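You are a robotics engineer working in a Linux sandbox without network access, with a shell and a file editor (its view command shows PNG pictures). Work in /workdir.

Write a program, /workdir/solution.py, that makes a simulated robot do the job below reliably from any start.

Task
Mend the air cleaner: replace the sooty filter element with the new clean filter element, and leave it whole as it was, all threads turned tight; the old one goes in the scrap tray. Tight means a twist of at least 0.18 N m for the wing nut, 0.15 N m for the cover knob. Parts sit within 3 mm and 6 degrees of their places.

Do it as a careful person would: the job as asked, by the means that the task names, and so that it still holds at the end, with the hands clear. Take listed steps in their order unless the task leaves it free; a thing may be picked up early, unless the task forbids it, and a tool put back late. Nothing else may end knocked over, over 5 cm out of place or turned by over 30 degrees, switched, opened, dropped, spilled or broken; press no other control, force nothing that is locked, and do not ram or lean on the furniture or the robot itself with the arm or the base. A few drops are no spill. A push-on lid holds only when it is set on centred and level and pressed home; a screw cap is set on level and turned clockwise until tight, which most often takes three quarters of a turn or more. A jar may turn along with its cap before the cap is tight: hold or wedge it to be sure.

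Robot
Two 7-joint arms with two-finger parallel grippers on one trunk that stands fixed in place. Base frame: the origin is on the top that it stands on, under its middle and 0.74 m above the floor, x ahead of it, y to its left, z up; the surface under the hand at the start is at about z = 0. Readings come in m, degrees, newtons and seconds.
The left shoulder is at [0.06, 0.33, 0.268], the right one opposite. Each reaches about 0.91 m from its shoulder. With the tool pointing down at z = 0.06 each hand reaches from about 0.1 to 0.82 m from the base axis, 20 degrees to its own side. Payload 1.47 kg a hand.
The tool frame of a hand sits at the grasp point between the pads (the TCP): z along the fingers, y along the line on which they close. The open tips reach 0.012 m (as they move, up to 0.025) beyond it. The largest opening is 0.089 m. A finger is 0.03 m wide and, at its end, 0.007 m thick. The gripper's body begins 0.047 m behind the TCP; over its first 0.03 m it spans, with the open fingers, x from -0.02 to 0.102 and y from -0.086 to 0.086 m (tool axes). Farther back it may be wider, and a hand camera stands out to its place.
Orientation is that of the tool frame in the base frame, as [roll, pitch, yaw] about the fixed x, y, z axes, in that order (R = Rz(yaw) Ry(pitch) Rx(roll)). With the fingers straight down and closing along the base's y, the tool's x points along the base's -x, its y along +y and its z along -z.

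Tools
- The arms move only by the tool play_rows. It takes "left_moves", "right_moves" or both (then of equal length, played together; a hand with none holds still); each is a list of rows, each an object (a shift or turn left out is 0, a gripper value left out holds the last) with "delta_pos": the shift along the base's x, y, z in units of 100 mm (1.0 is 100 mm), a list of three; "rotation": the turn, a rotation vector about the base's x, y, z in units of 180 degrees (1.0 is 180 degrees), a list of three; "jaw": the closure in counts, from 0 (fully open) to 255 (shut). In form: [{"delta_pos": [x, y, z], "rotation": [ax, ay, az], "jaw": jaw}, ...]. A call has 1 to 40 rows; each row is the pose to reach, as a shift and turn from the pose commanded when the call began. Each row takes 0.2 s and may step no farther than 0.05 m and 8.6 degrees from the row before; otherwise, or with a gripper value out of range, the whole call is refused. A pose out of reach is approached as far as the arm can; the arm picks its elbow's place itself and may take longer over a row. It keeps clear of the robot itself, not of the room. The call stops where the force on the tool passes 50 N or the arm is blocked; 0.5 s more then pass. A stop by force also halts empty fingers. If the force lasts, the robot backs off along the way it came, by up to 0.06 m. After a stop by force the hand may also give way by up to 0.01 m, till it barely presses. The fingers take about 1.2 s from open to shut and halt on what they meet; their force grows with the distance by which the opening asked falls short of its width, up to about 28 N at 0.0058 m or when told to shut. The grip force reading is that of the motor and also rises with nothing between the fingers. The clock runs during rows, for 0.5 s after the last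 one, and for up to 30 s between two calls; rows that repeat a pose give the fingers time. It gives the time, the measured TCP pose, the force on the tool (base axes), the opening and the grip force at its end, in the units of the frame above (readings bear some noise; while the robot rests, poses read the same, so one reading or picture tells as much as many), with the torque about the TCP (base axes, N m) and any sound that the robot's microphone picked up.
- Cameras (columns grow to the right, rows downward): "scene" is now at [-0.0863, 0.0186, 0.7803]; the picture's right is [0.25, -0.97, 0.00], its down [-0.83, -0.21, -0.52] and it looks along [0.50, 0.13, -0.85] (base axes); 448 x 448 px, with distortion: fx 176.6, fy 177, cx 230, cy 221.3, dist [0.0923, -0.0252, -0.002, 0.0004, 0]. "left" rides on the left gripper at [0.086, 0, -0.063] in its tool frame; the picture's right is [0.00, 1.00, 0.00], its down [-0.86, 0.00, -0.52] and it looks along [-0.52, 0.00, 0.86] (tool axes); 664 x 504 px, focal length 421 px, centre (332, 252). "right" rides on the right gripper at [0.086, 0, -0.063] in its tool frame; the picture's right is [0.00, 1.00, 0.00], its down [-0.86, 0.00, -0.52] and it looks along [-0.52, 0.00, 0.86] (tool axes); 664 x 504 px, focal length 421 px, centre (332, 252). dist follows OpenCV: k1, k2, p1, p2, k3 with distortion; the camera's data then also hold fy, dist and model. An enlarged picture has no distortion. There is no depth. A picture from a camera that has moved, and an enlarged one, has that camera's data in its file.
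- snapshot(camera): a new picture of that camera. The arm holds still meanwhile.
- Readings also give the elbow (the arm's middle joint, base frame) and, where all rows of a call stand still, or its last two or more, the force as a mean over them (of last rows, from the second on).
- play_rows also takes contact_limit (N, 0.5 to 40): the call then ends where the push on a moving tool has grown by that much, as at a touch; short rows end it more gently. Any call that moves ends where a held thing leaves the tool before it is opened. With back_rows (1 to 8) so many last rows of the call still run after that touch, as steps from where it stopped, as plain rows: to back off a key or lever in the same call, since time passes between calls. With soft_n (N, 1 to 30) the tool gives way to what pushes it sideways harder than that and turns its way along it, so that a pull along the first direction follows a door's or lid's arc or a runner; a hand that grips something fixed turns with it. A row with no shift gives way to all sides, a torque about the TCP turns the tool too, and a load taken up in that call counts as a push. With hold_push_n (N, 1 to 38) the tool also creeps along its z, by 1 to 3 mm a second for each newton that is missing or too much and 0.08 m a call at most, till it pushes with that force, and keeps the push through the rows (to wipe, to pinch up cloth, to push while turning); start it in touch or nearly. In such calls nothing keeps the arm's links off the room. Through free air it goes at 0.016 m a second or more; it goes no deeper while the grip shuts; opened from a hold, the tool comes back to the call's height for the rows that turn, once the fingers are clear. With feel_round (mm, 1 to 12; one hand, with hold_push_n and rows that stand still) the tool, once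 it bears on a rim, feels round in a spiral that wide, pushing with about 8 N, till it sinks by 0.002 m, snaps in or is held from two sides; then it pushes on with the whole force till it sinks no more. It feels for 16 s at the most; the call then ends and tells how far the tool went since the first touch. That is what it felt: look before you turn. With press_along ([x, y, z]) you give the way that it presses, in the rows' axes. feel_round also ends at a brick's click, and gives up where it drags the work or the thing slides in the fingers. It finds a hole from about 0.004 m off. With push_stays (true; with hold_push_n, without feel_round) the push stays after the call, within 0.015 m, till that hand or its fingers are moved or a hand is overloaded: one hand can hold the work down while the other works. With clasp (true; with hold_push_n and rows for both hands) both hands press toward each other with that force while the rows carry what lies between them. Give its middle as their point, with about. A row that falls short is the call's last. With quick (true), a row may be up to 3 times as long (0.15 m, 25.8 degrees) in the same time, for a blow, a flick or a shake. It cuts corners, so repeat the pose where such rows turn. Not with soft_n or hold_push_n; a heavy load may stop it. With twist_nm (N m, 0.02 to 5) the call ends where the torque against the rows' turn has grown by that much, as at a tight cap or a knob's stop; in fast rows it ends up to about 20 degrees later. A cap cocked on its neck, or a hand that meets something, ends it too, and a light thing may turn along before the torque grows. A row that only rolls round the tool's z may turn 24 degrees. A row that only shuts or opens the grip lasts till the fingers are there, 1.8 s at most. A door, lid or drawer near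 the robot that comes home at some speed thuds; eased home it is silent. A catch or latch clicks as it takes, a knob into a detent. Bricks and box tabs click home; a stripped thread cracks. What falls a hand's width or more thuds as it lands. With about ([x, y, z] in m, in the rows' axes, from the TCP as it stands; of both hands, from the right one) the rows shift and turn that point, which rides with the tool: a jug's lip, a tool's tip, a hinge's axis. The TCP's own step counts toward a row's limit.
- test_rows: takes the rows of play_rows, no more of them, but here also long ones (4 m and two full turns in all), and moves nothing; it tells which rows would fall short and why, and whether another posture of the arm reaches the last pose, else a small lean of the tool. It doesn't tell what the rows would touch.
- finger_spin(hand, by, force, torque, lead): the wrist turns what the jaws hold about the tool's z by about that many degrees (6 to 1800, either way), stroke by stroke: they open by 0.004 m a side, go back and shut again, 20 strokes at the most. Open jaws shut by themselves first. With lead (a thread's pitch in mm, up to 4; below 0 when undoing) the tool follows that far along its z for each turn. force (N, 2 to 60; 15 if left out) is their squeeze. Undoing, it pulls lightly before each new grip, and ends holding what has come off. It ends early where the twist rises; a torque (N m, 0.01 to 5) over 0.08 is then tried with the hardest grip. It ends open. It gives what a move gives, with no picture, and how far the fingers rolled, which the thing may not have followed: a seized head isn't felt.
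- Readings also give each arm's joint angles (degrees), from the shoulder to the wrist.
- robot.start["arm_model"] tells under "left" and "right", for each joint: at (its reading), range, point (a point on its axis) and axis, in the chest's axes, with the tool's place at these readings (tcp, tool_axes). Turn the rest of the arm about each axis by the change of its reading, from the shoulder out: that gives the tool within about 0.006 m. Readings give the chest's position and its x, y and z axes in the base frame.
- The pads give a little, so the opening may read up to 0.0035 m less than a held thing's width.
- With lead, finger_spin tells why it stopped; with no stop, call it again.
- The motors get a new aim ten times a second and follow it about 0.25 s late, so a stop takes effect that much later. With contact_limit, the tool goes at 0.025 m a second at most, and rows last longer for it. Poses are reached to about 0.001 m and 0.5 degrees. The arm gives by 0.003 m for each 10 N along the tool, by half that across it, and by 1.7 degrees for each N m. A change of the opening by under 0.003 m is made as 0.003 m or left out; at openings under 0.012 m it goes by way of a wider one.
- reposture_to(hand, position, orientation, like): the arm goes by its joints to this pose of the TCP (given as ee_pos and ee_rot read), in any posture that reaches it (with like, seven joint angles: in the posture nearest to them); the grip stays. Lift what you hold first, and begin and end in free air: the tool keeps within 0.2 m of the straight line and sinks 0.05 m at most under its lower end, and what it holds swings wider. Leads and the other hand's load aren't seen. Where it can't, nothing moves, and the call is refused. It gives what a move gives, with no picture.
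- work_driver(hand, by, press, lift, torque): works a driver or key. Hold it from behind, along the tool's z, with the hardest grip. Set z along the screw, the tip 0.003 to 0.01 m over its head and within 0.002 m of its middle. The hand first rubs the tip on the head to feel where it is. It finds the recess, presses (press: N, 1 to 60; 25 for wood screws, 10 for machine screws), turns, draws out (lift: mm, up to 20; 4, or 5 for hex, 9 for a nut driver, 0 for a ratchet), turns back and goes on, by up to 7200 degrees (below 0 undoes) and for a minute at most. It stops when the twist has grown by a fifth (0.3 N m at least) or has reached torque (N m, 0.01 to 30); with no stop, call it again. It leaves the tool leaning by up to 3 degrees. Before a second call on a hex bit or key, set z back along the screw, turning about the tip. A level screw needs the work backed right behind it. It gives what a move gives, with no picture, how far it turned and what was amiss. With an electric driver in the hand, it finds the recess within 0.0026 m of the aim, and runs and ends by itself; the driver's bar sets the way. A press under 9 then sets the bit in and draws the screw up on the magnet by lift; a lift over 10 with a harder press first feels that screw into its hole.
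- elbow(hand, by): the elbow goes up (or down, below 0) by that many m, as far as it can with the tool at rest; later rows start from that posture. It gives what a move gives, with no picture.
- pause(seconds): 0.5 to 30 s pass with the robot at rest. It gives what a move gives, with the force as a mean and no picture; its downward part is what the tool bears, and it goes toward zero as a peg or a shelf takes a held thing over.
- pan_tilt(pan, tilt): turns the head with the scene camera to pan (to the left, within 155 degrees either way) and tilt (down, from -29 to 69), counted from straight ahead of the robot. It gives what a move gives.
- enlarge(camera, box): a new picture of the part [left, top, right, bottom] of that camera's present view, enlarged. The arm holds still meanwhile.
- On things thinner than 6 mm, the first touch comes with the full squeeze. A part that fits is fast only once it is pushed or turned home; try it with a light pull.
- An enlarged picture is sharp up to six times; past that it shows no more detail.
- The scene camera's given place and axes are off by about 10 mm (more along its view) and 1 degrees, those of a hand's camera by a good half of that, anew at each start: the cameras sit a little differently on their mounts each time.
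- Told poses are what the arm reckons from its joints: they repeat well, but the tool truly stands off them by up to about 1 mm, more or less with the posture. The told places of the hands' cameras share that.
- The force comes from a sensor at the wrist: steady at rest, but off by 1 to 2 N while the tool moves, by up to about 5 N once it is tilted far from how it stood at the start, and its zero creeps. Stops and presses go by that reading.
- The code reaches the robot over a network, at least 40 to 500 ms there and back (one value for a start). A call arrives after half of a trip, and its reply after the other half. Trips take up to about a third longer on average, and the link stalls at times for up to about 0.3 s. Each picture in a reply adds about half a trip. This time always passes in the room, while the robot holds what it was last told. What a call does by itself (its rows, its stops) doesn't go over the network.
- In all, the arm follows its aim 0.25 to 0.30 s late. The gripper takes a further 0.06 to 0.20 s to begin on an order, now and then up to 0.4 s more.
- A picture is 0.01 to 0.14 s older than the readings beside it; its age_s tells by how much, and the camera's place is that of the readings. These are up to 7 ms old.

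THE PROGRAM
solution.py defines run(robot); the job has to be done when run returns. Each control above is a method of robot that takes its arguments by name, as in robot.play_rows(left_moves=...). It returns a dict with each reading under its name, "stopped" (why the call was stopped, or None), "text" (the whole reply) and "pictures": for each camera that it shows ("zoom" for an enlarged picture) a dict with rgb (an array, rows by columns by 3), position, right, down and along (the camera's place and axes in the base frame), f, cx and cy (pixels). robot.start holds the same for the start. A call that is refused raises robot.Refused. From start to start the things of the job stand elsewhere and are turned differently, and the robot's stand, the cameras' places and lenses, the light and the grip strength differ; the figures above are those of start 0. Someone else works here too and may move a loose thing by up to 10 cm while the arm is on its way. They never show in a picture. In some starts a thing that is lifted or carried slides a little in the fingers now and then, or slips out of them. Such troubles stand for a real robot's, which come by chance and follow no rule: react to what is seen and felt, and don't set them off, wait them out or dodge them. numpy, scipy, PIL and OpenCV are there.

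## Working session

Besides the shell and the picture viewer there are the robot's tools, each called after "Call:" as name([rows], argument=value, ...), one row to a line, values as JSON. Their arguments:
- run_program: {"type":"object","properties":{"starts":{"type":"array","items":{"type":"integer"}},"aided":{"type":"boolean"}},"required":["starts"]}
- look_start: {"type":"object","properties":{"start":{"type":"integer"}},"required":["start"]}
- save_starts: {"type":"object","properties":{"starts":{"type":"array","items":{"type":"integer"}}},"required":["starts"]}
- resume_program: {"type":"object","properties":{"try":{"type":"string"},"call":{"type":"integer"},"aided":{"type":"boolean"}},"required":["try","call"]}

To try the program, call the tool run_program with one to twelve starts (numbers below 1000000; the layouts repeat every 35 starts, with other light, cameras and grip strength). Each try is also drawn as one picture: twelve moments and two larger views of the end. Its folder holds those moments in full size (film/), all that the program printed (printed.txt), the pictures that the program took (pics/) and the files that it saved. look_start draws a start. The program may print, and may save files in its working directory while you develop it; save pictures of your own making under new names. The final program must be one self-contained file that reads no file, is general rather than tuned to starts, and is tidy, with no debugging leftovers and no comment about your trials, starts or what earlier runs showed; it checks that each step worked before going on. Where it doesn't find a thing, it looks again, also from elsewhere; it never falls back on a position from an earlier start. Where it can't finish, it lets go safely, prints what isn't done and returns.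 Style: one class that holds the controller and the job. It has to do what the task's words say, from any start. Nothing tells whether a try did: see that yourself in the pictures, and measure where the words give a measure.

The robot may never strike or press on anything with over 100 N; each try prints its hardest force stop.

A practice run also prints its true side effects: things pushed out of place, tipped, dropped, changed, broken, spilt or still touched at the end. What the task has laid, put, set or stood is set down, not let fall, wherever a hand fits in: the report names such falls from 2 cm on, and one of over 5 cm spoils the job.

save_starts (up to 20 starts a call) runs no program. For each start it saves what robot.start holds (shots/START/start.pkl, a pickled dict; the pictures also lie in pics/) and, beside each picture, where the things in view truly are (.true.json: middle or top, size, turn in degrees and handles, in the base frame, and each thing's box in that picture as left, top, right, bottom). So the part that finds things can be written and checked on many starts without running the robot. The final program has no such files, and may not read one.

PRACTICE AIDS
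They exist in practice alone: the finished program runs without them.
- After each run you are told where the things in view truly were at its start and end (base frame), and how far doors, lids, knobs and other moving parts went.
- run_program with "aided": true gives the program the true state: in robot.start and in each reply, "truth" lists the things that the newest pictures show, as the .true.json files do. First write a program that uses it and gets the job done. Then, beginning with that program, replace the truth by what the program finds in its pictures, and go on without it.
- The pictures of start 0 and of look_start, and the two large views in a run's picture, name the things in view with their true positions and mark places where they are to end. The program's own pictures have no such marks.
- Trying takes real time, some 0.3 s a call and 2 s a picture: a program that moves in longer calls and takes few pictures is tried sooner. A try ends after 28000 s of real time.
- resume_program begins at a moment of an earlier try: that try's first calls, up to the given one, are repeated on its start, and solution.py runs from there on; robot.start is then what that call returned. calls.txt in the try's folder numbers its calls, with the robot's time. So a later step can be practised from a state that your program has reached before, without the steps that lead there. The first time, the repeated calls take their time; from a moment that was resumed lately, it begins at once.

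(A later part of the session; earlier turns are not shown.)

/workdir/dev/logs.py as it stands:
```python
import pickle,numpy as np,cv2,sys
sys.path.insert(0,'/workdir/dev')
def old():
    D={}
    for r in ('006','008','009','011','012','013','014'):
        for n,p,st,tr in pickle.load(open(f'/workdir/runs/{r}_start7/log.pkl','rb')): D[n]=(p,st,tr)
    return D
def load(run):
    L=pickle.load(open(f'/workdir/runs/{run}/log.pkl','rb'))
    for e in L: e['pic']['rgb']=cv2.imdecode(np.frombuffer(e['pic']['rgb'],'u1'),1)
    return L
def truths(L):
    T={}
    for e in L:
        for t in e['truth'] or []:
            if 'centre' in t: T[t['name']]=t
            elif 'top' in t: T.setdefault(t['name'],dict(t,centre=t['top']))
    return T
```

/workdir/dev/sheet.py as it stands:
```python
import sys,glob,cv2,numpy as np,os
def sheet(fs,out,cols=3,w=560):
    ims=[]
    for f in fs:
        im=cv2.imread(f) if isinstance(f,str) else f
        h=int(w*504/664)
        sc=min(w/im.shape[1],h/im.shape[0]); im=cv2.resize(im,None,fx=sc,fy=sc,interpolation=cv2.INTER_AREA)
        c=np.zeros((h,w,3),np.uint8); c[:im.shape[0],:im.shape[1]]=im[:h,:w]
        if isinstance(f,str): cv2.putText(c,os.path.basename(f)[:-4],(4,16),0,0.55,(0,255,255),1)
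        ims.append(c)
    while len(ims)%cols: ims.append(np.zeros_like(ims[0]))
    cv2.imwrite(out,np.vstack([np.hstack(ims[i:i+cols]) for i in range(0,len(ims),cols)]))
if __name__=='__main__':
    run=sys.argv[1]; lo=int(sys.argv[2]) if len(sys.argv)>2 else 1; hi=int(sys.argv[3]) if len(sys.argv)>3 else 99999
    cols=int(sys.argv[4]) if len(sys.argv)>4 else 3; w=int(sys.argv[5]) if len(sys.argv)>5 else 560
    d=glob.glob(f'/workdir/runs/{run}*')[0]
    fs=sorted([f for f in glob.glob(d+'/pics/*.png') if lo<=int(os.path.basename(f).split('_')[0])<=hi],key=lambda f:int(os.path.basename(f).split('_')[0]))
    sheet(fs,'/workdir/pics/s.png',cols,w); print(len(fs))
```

```bash
cd /workdir && python -c "
import sys; sys.path.insert(0,'dev')
from sheet import sheet
from logs import *
D=old()
for k,(p,st,tr) in D.items(): print(k,np.round(st['right_ee_pos'],3),np.round(st['right_ee_rot']),st['right_width'])
def im(k):
    a=D[k][0]['rgb'][:,:,::-1].copy(); cv2.putText(a,k,(5,20),0,0.7,(0,255,255),2); return a
sheet([im(k) for k in ['a','b','knob_in_hand','knob_down','cover_noknob','cover_up','cover_down','nut180','nutup','nut_down','plate0','plateup']],'pics/s.png',3,664)
"
```

```text
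a [ 0.4  -0.12  0.32] [-180.    0.  180.] 0.0888
b [ 0.4  -0.12  0.23] [-180.   -0.  180.] 0.0888
c [ 0.4   -0.12   0.194] [ 180.   -0. -180.] 0.054
e [ 0.4   -0.12   0.194] [ 180.   -0. -180.] 0.034
f [ 0.401 -0.12   0.196] [-179.   -0. -131.] 0.0504
knob_in_hand [ 0.4   -0.12   0.263] [180.  -0. 179.] 0.0304
knob_down [ 0.42  -0.28   0.068] [180.  -0. 180.] 0.05
cover_noknob [ 0.4   -0.12   0.219] [-180.    0.  180.] 0.0888
cover_noknob2 [ 0.4   -0.121  0.19 ] [180.  -0. 180.] 0.0748
cover_grip [ 0.4  -0.12  0.17] [-180.    0. -180.] 0.0532
cover_up [ 0.4   -0.12   0.291] [-180.    0. -180.] 0.0532
cover_down [0.36  0.059 0.153] [180.   0. 180.] 0.0756
nut180 [ 0.4   -0.12   0.231] [ 180.    0. -180.] 0.0884
nut135 [ 0.4   -0.119  0.23 ] [-180.    0.  135.] 0.0884
nut90 [ 0.4  -0.12  0.23] [180.  -0.  90.] 0.0884
nutzoom [ 0.4  -0.12  0.22] [ 180.   -0. -179.] 0.0884
side [ 0.36  -0.12   0.215] [179.  35. 180.] 0.0884
sidezoom [ 0.36  -0.12   0.215] [179.  35. 180.] 0.0884
nutopen [ 0.4   -0.12   0.167] [-180.   -0.    0.] 0.0544
nutend [ 0.4   -0.12   0.176] [-180.   -0. -180.] 0.0148
nutgrip [ 0.401 -0.12   0.167] [180.   0.  90.] 0.016
nutup [ 0.4   -0.12   0.226] [-180.   -0. -180.] 0.0148
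stud [ 0.4   -0.12   0.226] [-180.   -0. -180.] 0.0148
nut_down [ 0.37  -0.3    0.078] [-180.    0. -180.] 0.03
plate0 [ 0.401 -0.12   0.209] [-180.   -0.   90.] 0.04
plategrip [ 0.4   -0.12   0.156] [180.   0.  90.] 0.024
plateup [ 0.399 -0.12   0.226] [-180.    0.   90.] 0.024
plate_down [ 0.501 -0.     0.08 ] [180.   0.  90.] 0.04
foam0 [ 0.401 -0.12   0.2  ] [180.   0. 150.] 0.0748
foamzoom [ 0.401 -0.12   0.2  ] [180.   0. 150.] 0.0748
foam1 [ 0.4   -0.121  0.199] [-180.    0.   90.] 0.0748
foam2 [ 0.4   -0.12   0.128] [180.  -0.  90.] 0.0748
foam3 [ 0.4   -0.12   0.128] [180.  -0.  90.] 0.056
foam4 [ 0.4   -0.119  0.145] [-180.   -0.   90.] 0.056
foamup [ 0.4   -0.12   0.236] [-180.   -0.   90.] 0.056
foam_down [0.52  0.129 0.105] [-180.    0.   90.] 0.0744
old0 [ 0.399 -0.119  0.21 ] [180.   0.  90.] 0.0596
oldgrip [ 0.401 -0.12   0.134] [-180.    0.   90.] 0.04
oldup [ 0.4   -0.12   0.244] [-180.    0.   90.] 0.04
old_down [ 0.45  -0.434  0.12 ] [180.   0. 114.] 0.0604
base0 [ 0.4  -0.12  0.21] [-180.    0.  150.] 0.0888
basezoom [ 0.4  -0.12  0.21] [-180.    0.  150.] 0.0888
base1 [ 0.4   -0.121  0.21 ] [-180.    0.   90.] 0.0888
new0 [ 0.512 -0.207  0.109] [180.   0.  75.] 0.06
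newgrip [ 0.512 -0.208  0.056] [180.   0.  75.] 0.04
newover [ 0.4   -0.12   0.245] [-180.   -0.   90.] 0.04
newin [ 0.4   -0.12   0.134] [-180.   -0.   90.] 0.04
newplaced [ 0.4   -0.121  0.21 ] [-180.   -0.   90.] 0.0604
foamover [ 0.401 -0.12   0.184] [180.   0.  90.] 0.0332
foamin [ 0.401 -0.12   0.178] [180.   0.  90.] 0.0544
foamplaced [ 0.4  -0.12  0.21] [180.  -0.  90.] 0.0752
plateover [ 0.4  -0.12  0.21] [180.  -0.  90.] 0.024
platein [ 0.4   -0.119  0.157] [180.  -0.  90.] 0.024
plateplaced [ 0.4   -0.121  0.21 ] [-180.    0.   90.] 0.04
nutover [ 0.401 -0.119  0.208] [ 180.    0. -180.] 0.016
nuton [ 0.401 -0.12   0.172] [-180.   -0. -180.] 0.016
nutdone [ 0.4   -0.12   0.236] [180.  -0. 139.] 0.03
coverover [ 0.4  -0.12  0.28] [-180.   -0.  180.] 0.0532
coverover2 [ 0.4  -0.12  0.19] [-180.    0.  180.] 0.0532
coverin [ 0.4   -0.119  0.171] [ 180.    0. -180.] 0.0532
knobover [ 0.4   -0.12   0.208] [ 180.    0. -180.] 0.0308
knobon [ 0.4   -0.12   0.201] [ 180.    0. -180.] 0.0308
done [ 0.4   -0.121  0.266] [180.   0. 147.] 0.05
```

View /workdir/pics/s.png

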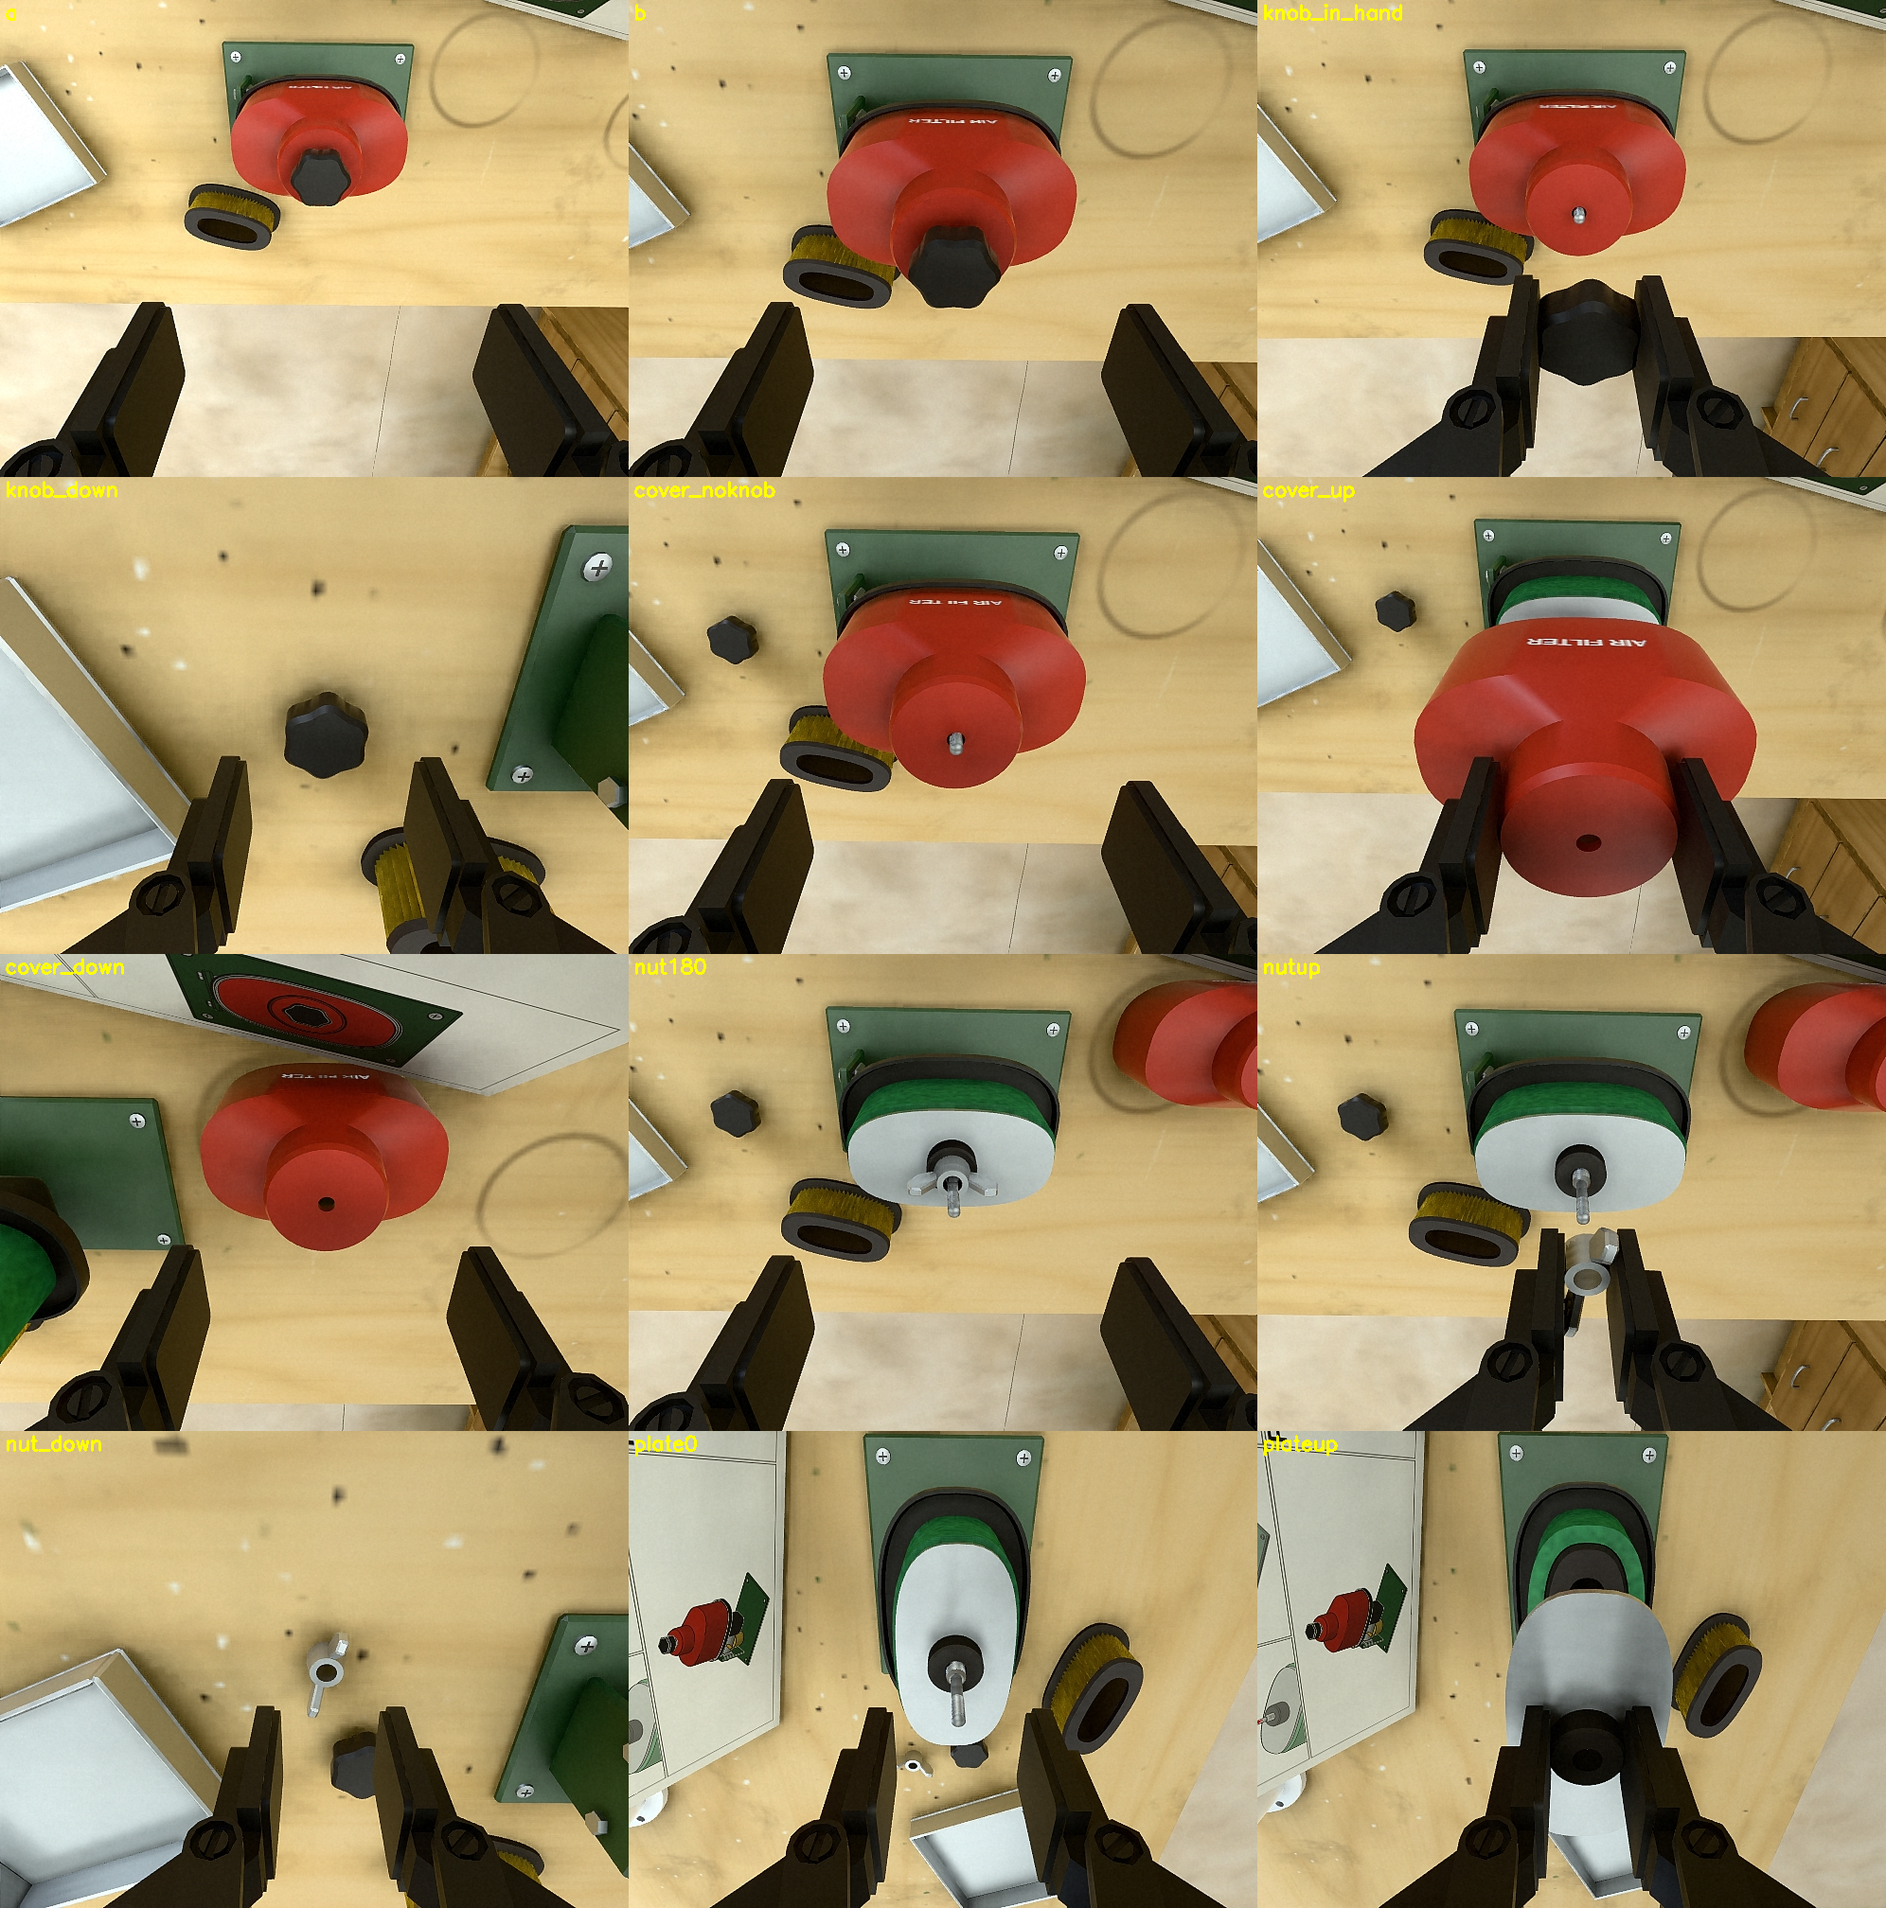

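```bash
cd /workdir && python -c "
import sys; sys.path.insert(0,'dev')
from sheet import sheet
from logs import *
D=old()
def im(k):
    a=D[k][0]['rgb'][:,:,::-1].copy(); cv2.putText(a,k,(5,20),0,0.7,(0,255,255),2); return a
sheet([im(k) for k in ['plate_down','foam1','foamup','foam_down','old0','oldup','old_down','base1','new0','newover','foamplaced','side']],'pics/s.png',3,664)
"
```

```text
(no output)
```

View /workdir/pics/s.png

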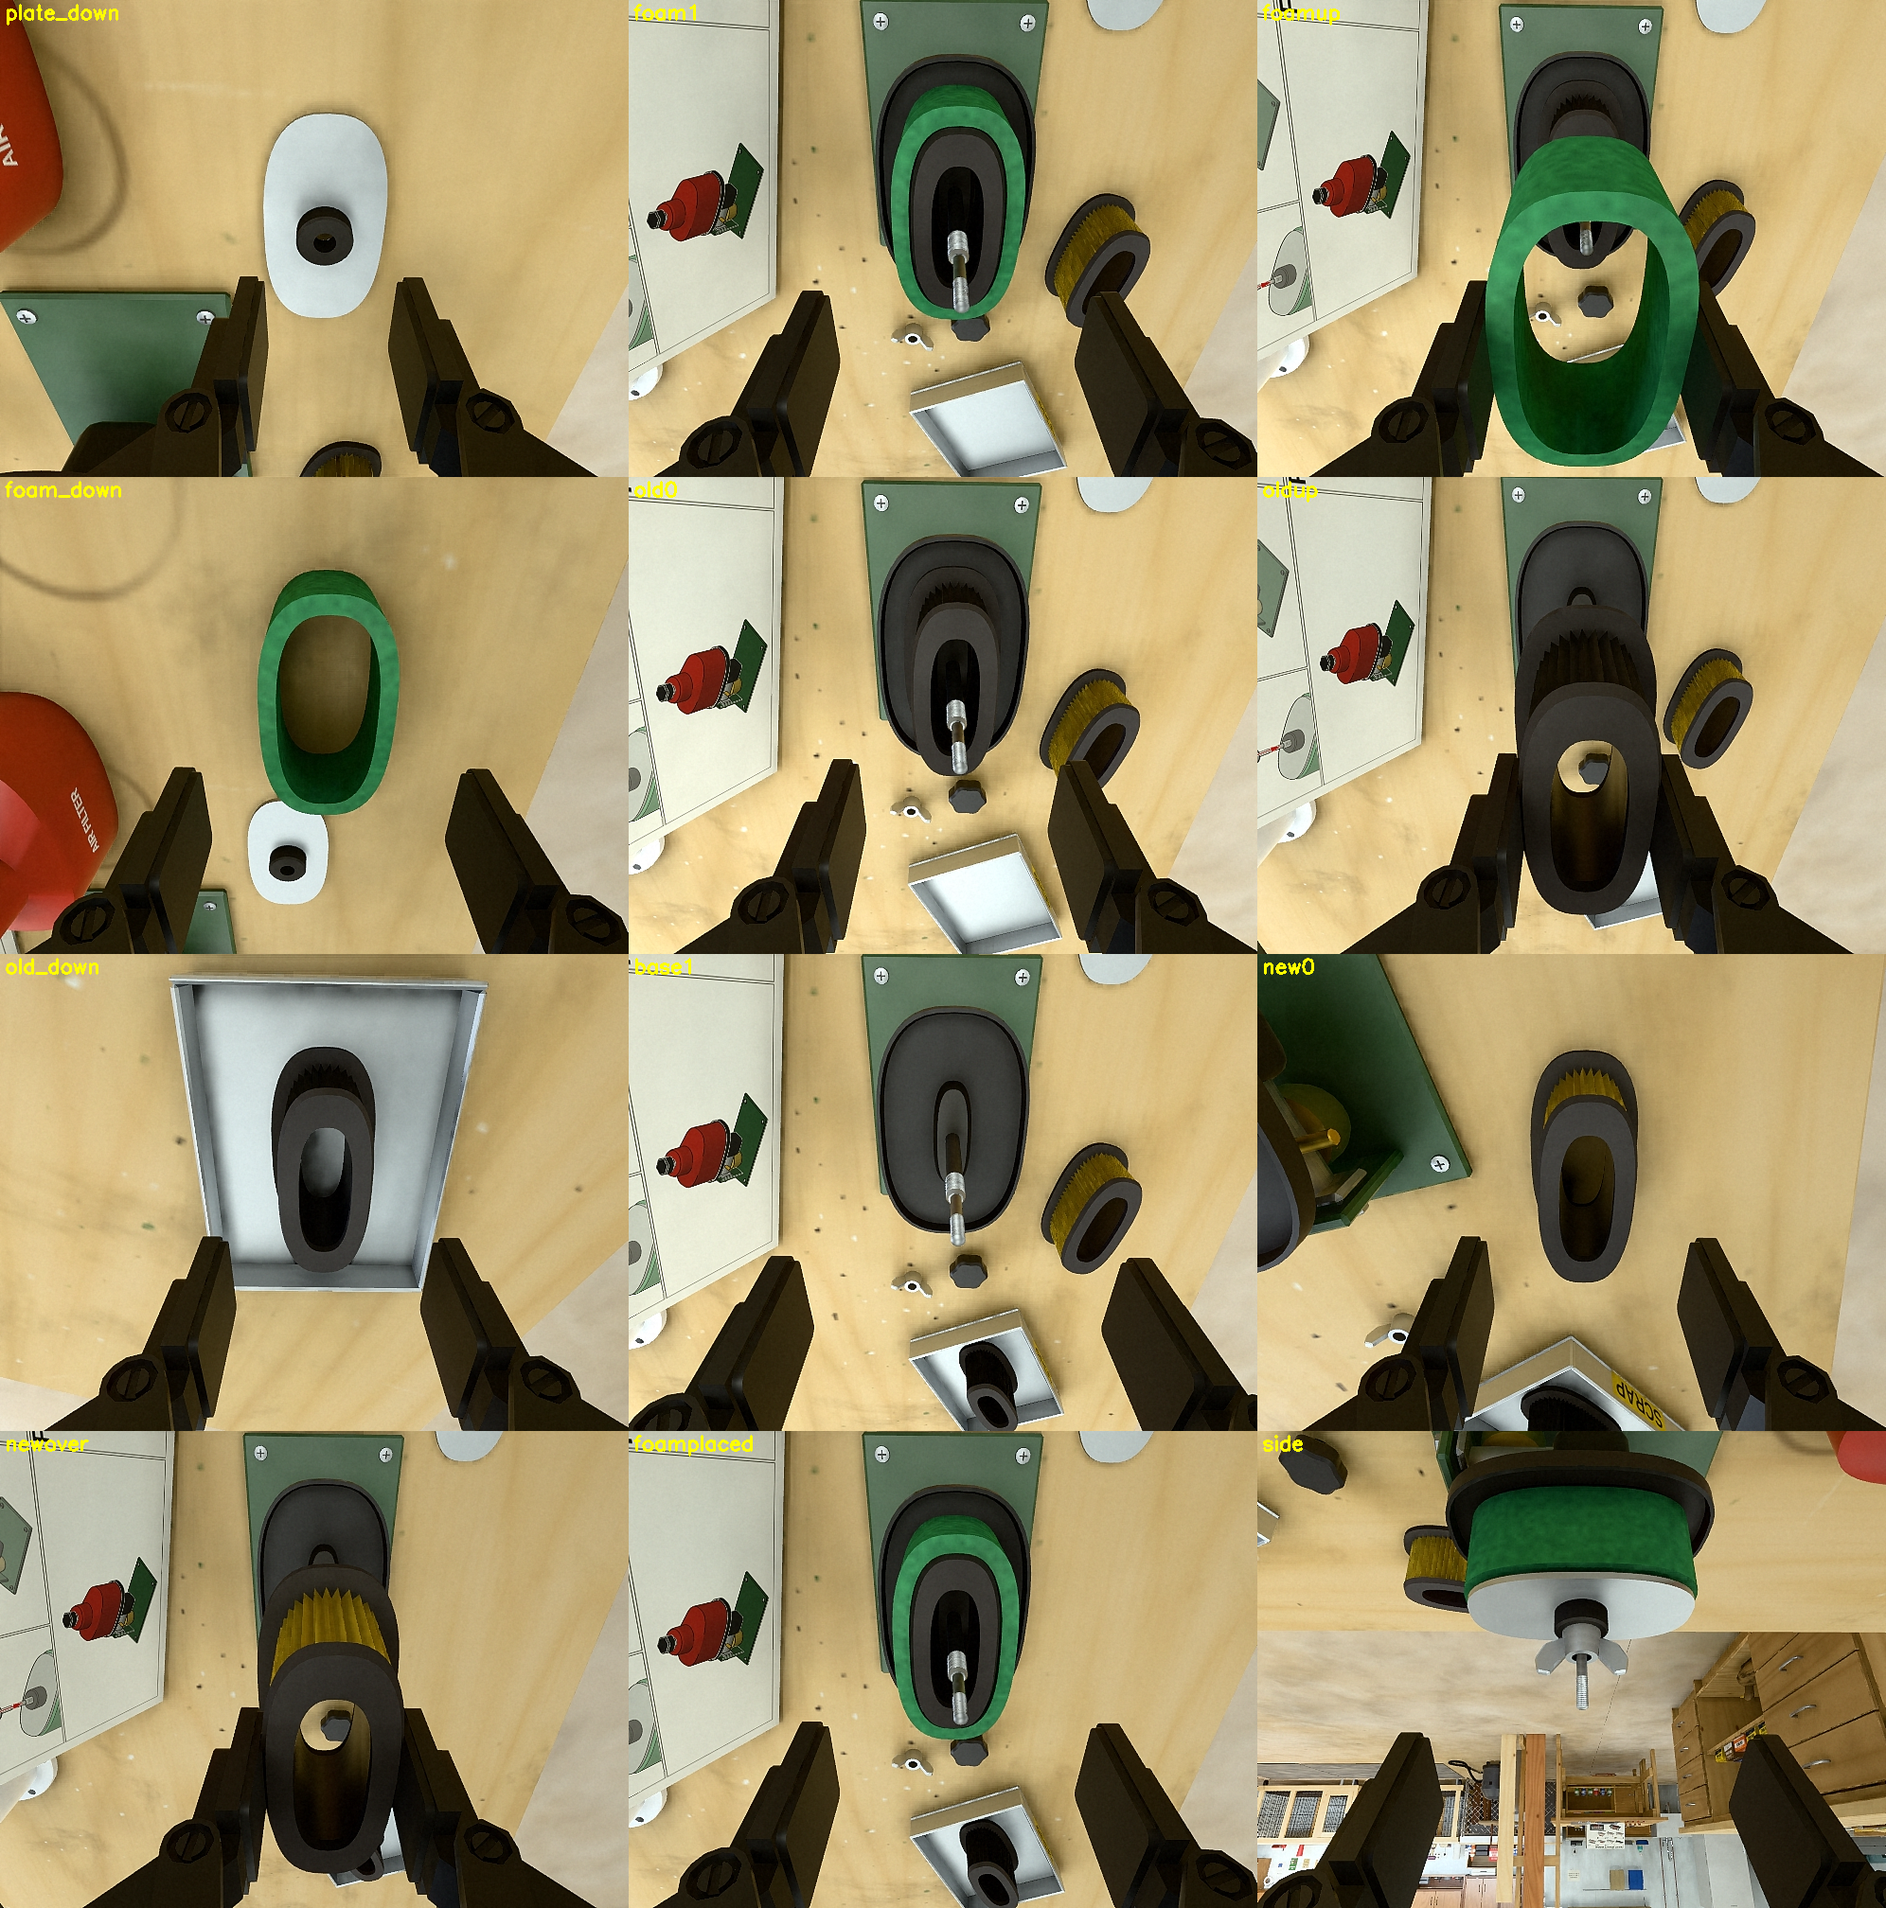

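```bash
cd /workdir && python - <<'E'
import sys; sys.path.insert(0,'dev')
from logs import *
import numpy as np
D=old()
print(D['a'][2]); print({k:v for k,v in D['a'][0].items() if k!='rgb'})
for k in ['knob_down','cover_down','nut_down','plate_down','foam_down','old_down','new0']:
    print(k,[(t['name'],t.get('centre',t.get('top')),t['yaw']) for t in D[k][2]])
from sheet import sheet
def im(k):
    a=D[k][0]['rgb'][:,:,::-1].copy(); cv2.putText(a,k,(5,20),0,0.7,(0,255,255),2); return a
sheet([im(k) for k in ['nutzoom','sidezoom','foamzoom','basezoom']],'pics/s.png',2,800)
E
```

```text
[{'name': 'clean filter element', 'centre': [0.512, -0.208, 0.024], 'size': [0.1, 0.052, 0.048], 'yaw': -105.0, 'tilt': 0, 'foot_top_z': [0.0, 0.048]}, {'name': 'filter cover', 'centre': [0.4, -0.12, 0.123], 'size': [0.12, 0.072, 0.089], 'yaw': 90.0, 'tilt': 0, 'foot_top_z': [0.078, 0.167]}, {'name': 'cover knob', 'centre': [0.4, -0.12, 0.176], 'size': [0.034, 0.031, 0.018], 'yaw': 90.0, 'tilt': 0, 'foot_top_z': [0.167, 0.185]}, {'name': 'scrap tray', 'top': [0.45, -0.435, 0.004], 'size': [0.154, 0.114], 'yaw': 114.0}, {'name': 'air cleaner leaflet', 'centre': [0.202, -0.032, 0.133], 'size': [0.42, 0.193, 0.265], 'yaw': 78.0, 'tilt': 0, 'foot_top_z': [0.0, 0.265]}, {'name': 'scrap tray', 'centre': [0.45, -0.435, 0.013], 'size': [0.16, 0.12, 0.026], 'yaw': 114.0, 'tilt': 0, 'foot_top_z': [0.0, 0.026]}]
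{'position': array([ 0.3141, -0.1217,  0.383 ]), 'right': array([ 8.0e-04,  1.0e+00, -3.8e-03]), 'down': array([0.8564, 0.0013, 0.5164]), 'along': array([ 0.5164, -0.0037, -0.8564]), 'f': 420.7, 'cx': 332.0, 'cy': 252.0, 'age_s': 0.13}
knob_down [('clean filter element', [0.512, -0.208, 0.024], -105.0), ('filter cover', [0.4, -0.12, 0.123], 90.0), ('cover knob', [0.42, -0.28, 0.009], 116.0), ('scrap tray', [0.45, -0.435, 0.004], 114.0), ('scrap tray', [0.45, -0.435, 0.013], 114.0), ('air cleaner leaflet', [0.202, -0.032, 0.133], 78.0)]
cover_down [('clean filter element', [0.512, -0.208, 0.024], -105.0), ('foam sleeve', [0.4, -0.12, 0.103], 90.0), ('filter cover', [0.36, 0.06, 0.045], 90.0), ('cover knob', [0.42, -0.28, 0.009], 116.0), ('sooty filter element', [0.4, -0.12, 0.102], 90.0), ('scrap tray', [0.45, -0.435, 0.004], 114.0), ('air cleaner leaflet', [0.202, -0.032, 0.133], 78.0)]
nut_down [('clean filter element', [0.512, -0.208, 0.024], -105.0), ('foam sleeve', [0.4, -0.12, 0.103], 90.0), ('filter plate', [0.4, -0.12, 0.133], 90.0), ('filter cover', [0.36, 0.06, 0.045], 90.0), ('wing nut', [0.369, -0.299, 0.01], 161.0), ('cover knob', [0.42, -0.28, 0.009], 116.0), ('scrap tray', [0.45, -0.435, 0.004], 114.0), ('scrap tray', [0.45, -0.435, 0.013], 114.0), ('air cleaner leaflet', [0.202, -0.032, 0.133], 78.0)]
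plate_down [('clean filter element', [0.512, -0.208, 0.024], -105.0), ('foam sleeve', [0.4, -0.12, 0.103], 90.0), ('filter plate', [0.499, 0.0, 0.007], 89.0), ('filter cover', [0.36, 0.06, 0.045], 90.0), ('wing nut', [0.369, -0.299, 0.01], 161.0), ('cover knob', [0.42, -0.28, 0.009], 116.0), ('scrap tray', [0.45, -0.435, 0.004], 114.0), ('air cleaner leaflet', [0.202, -0.032, 0.133], 78.0), ('scrap tray', [0.45, -0.435, 0.013], 114.0)]
foam_down [('clean filter element', [0.512, -0.208, 0.024], -105.0), ('foam sleeve', [0.52, 0.129, 0.021], 90.0), ('filter plate', [0.499, 0.0, 0.007], 89.0), ('filter cover', [0.36, 0.06, 0.045], 90.0), ('cover knob', [0.42, -0.28, 0.009], 116.0), ('scrap tray', [0.45, -0.435, 0.004], 114.0), ('air cleaner leaflet', [0.202, -0.032, 0.133], 78.0)]
old_down [('clean filter element', [0.512, -0.208, 0.024], -105.0), ('foam sleeve', [0.52, 0.129, 0.021], 90.0), ('filter plate', [0.499, 0.0, 0.007], 89.0), ('filter cover', [0.36, 0.06, 0.045], 90.0), ('cover knob', [0.42, -0.28, 0.009], 116.0), ('sooty filter element', [0.449, -0.433, 0.028], 114.0), ('scrap tray', [0.45, -0.435, 0.004], 114.0), ('scrap tray', [0.45, -0.435, 0.013], 114.0)]
new0 [('clean filter element', [0.512, -0.208, 0.024], -105.0), ('foam sleeve', [0.52, 0.129, 0.021], 90.0), ('filter plate', [0.499, 0.0, 0.007], 89.0), ('filter cover', [0.36, 0.06, 0.045], 90.0), ('wing nut', [0.369, -0.299, 0.01], 161.0), ('cover knob', [0.42, -0.28, 0.009], 116.0), ('sooty filter element', [0.449, -0.433, 0.028], 114.0), ('scrap tray', [0.45, -0.435, 0.004], 114.0), ('scrap tray', [0.45, -0.435, 0.013], 114.0), ('air cleaner leaflet', [0.202, -0.032, 0.133], 78.0)]
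```

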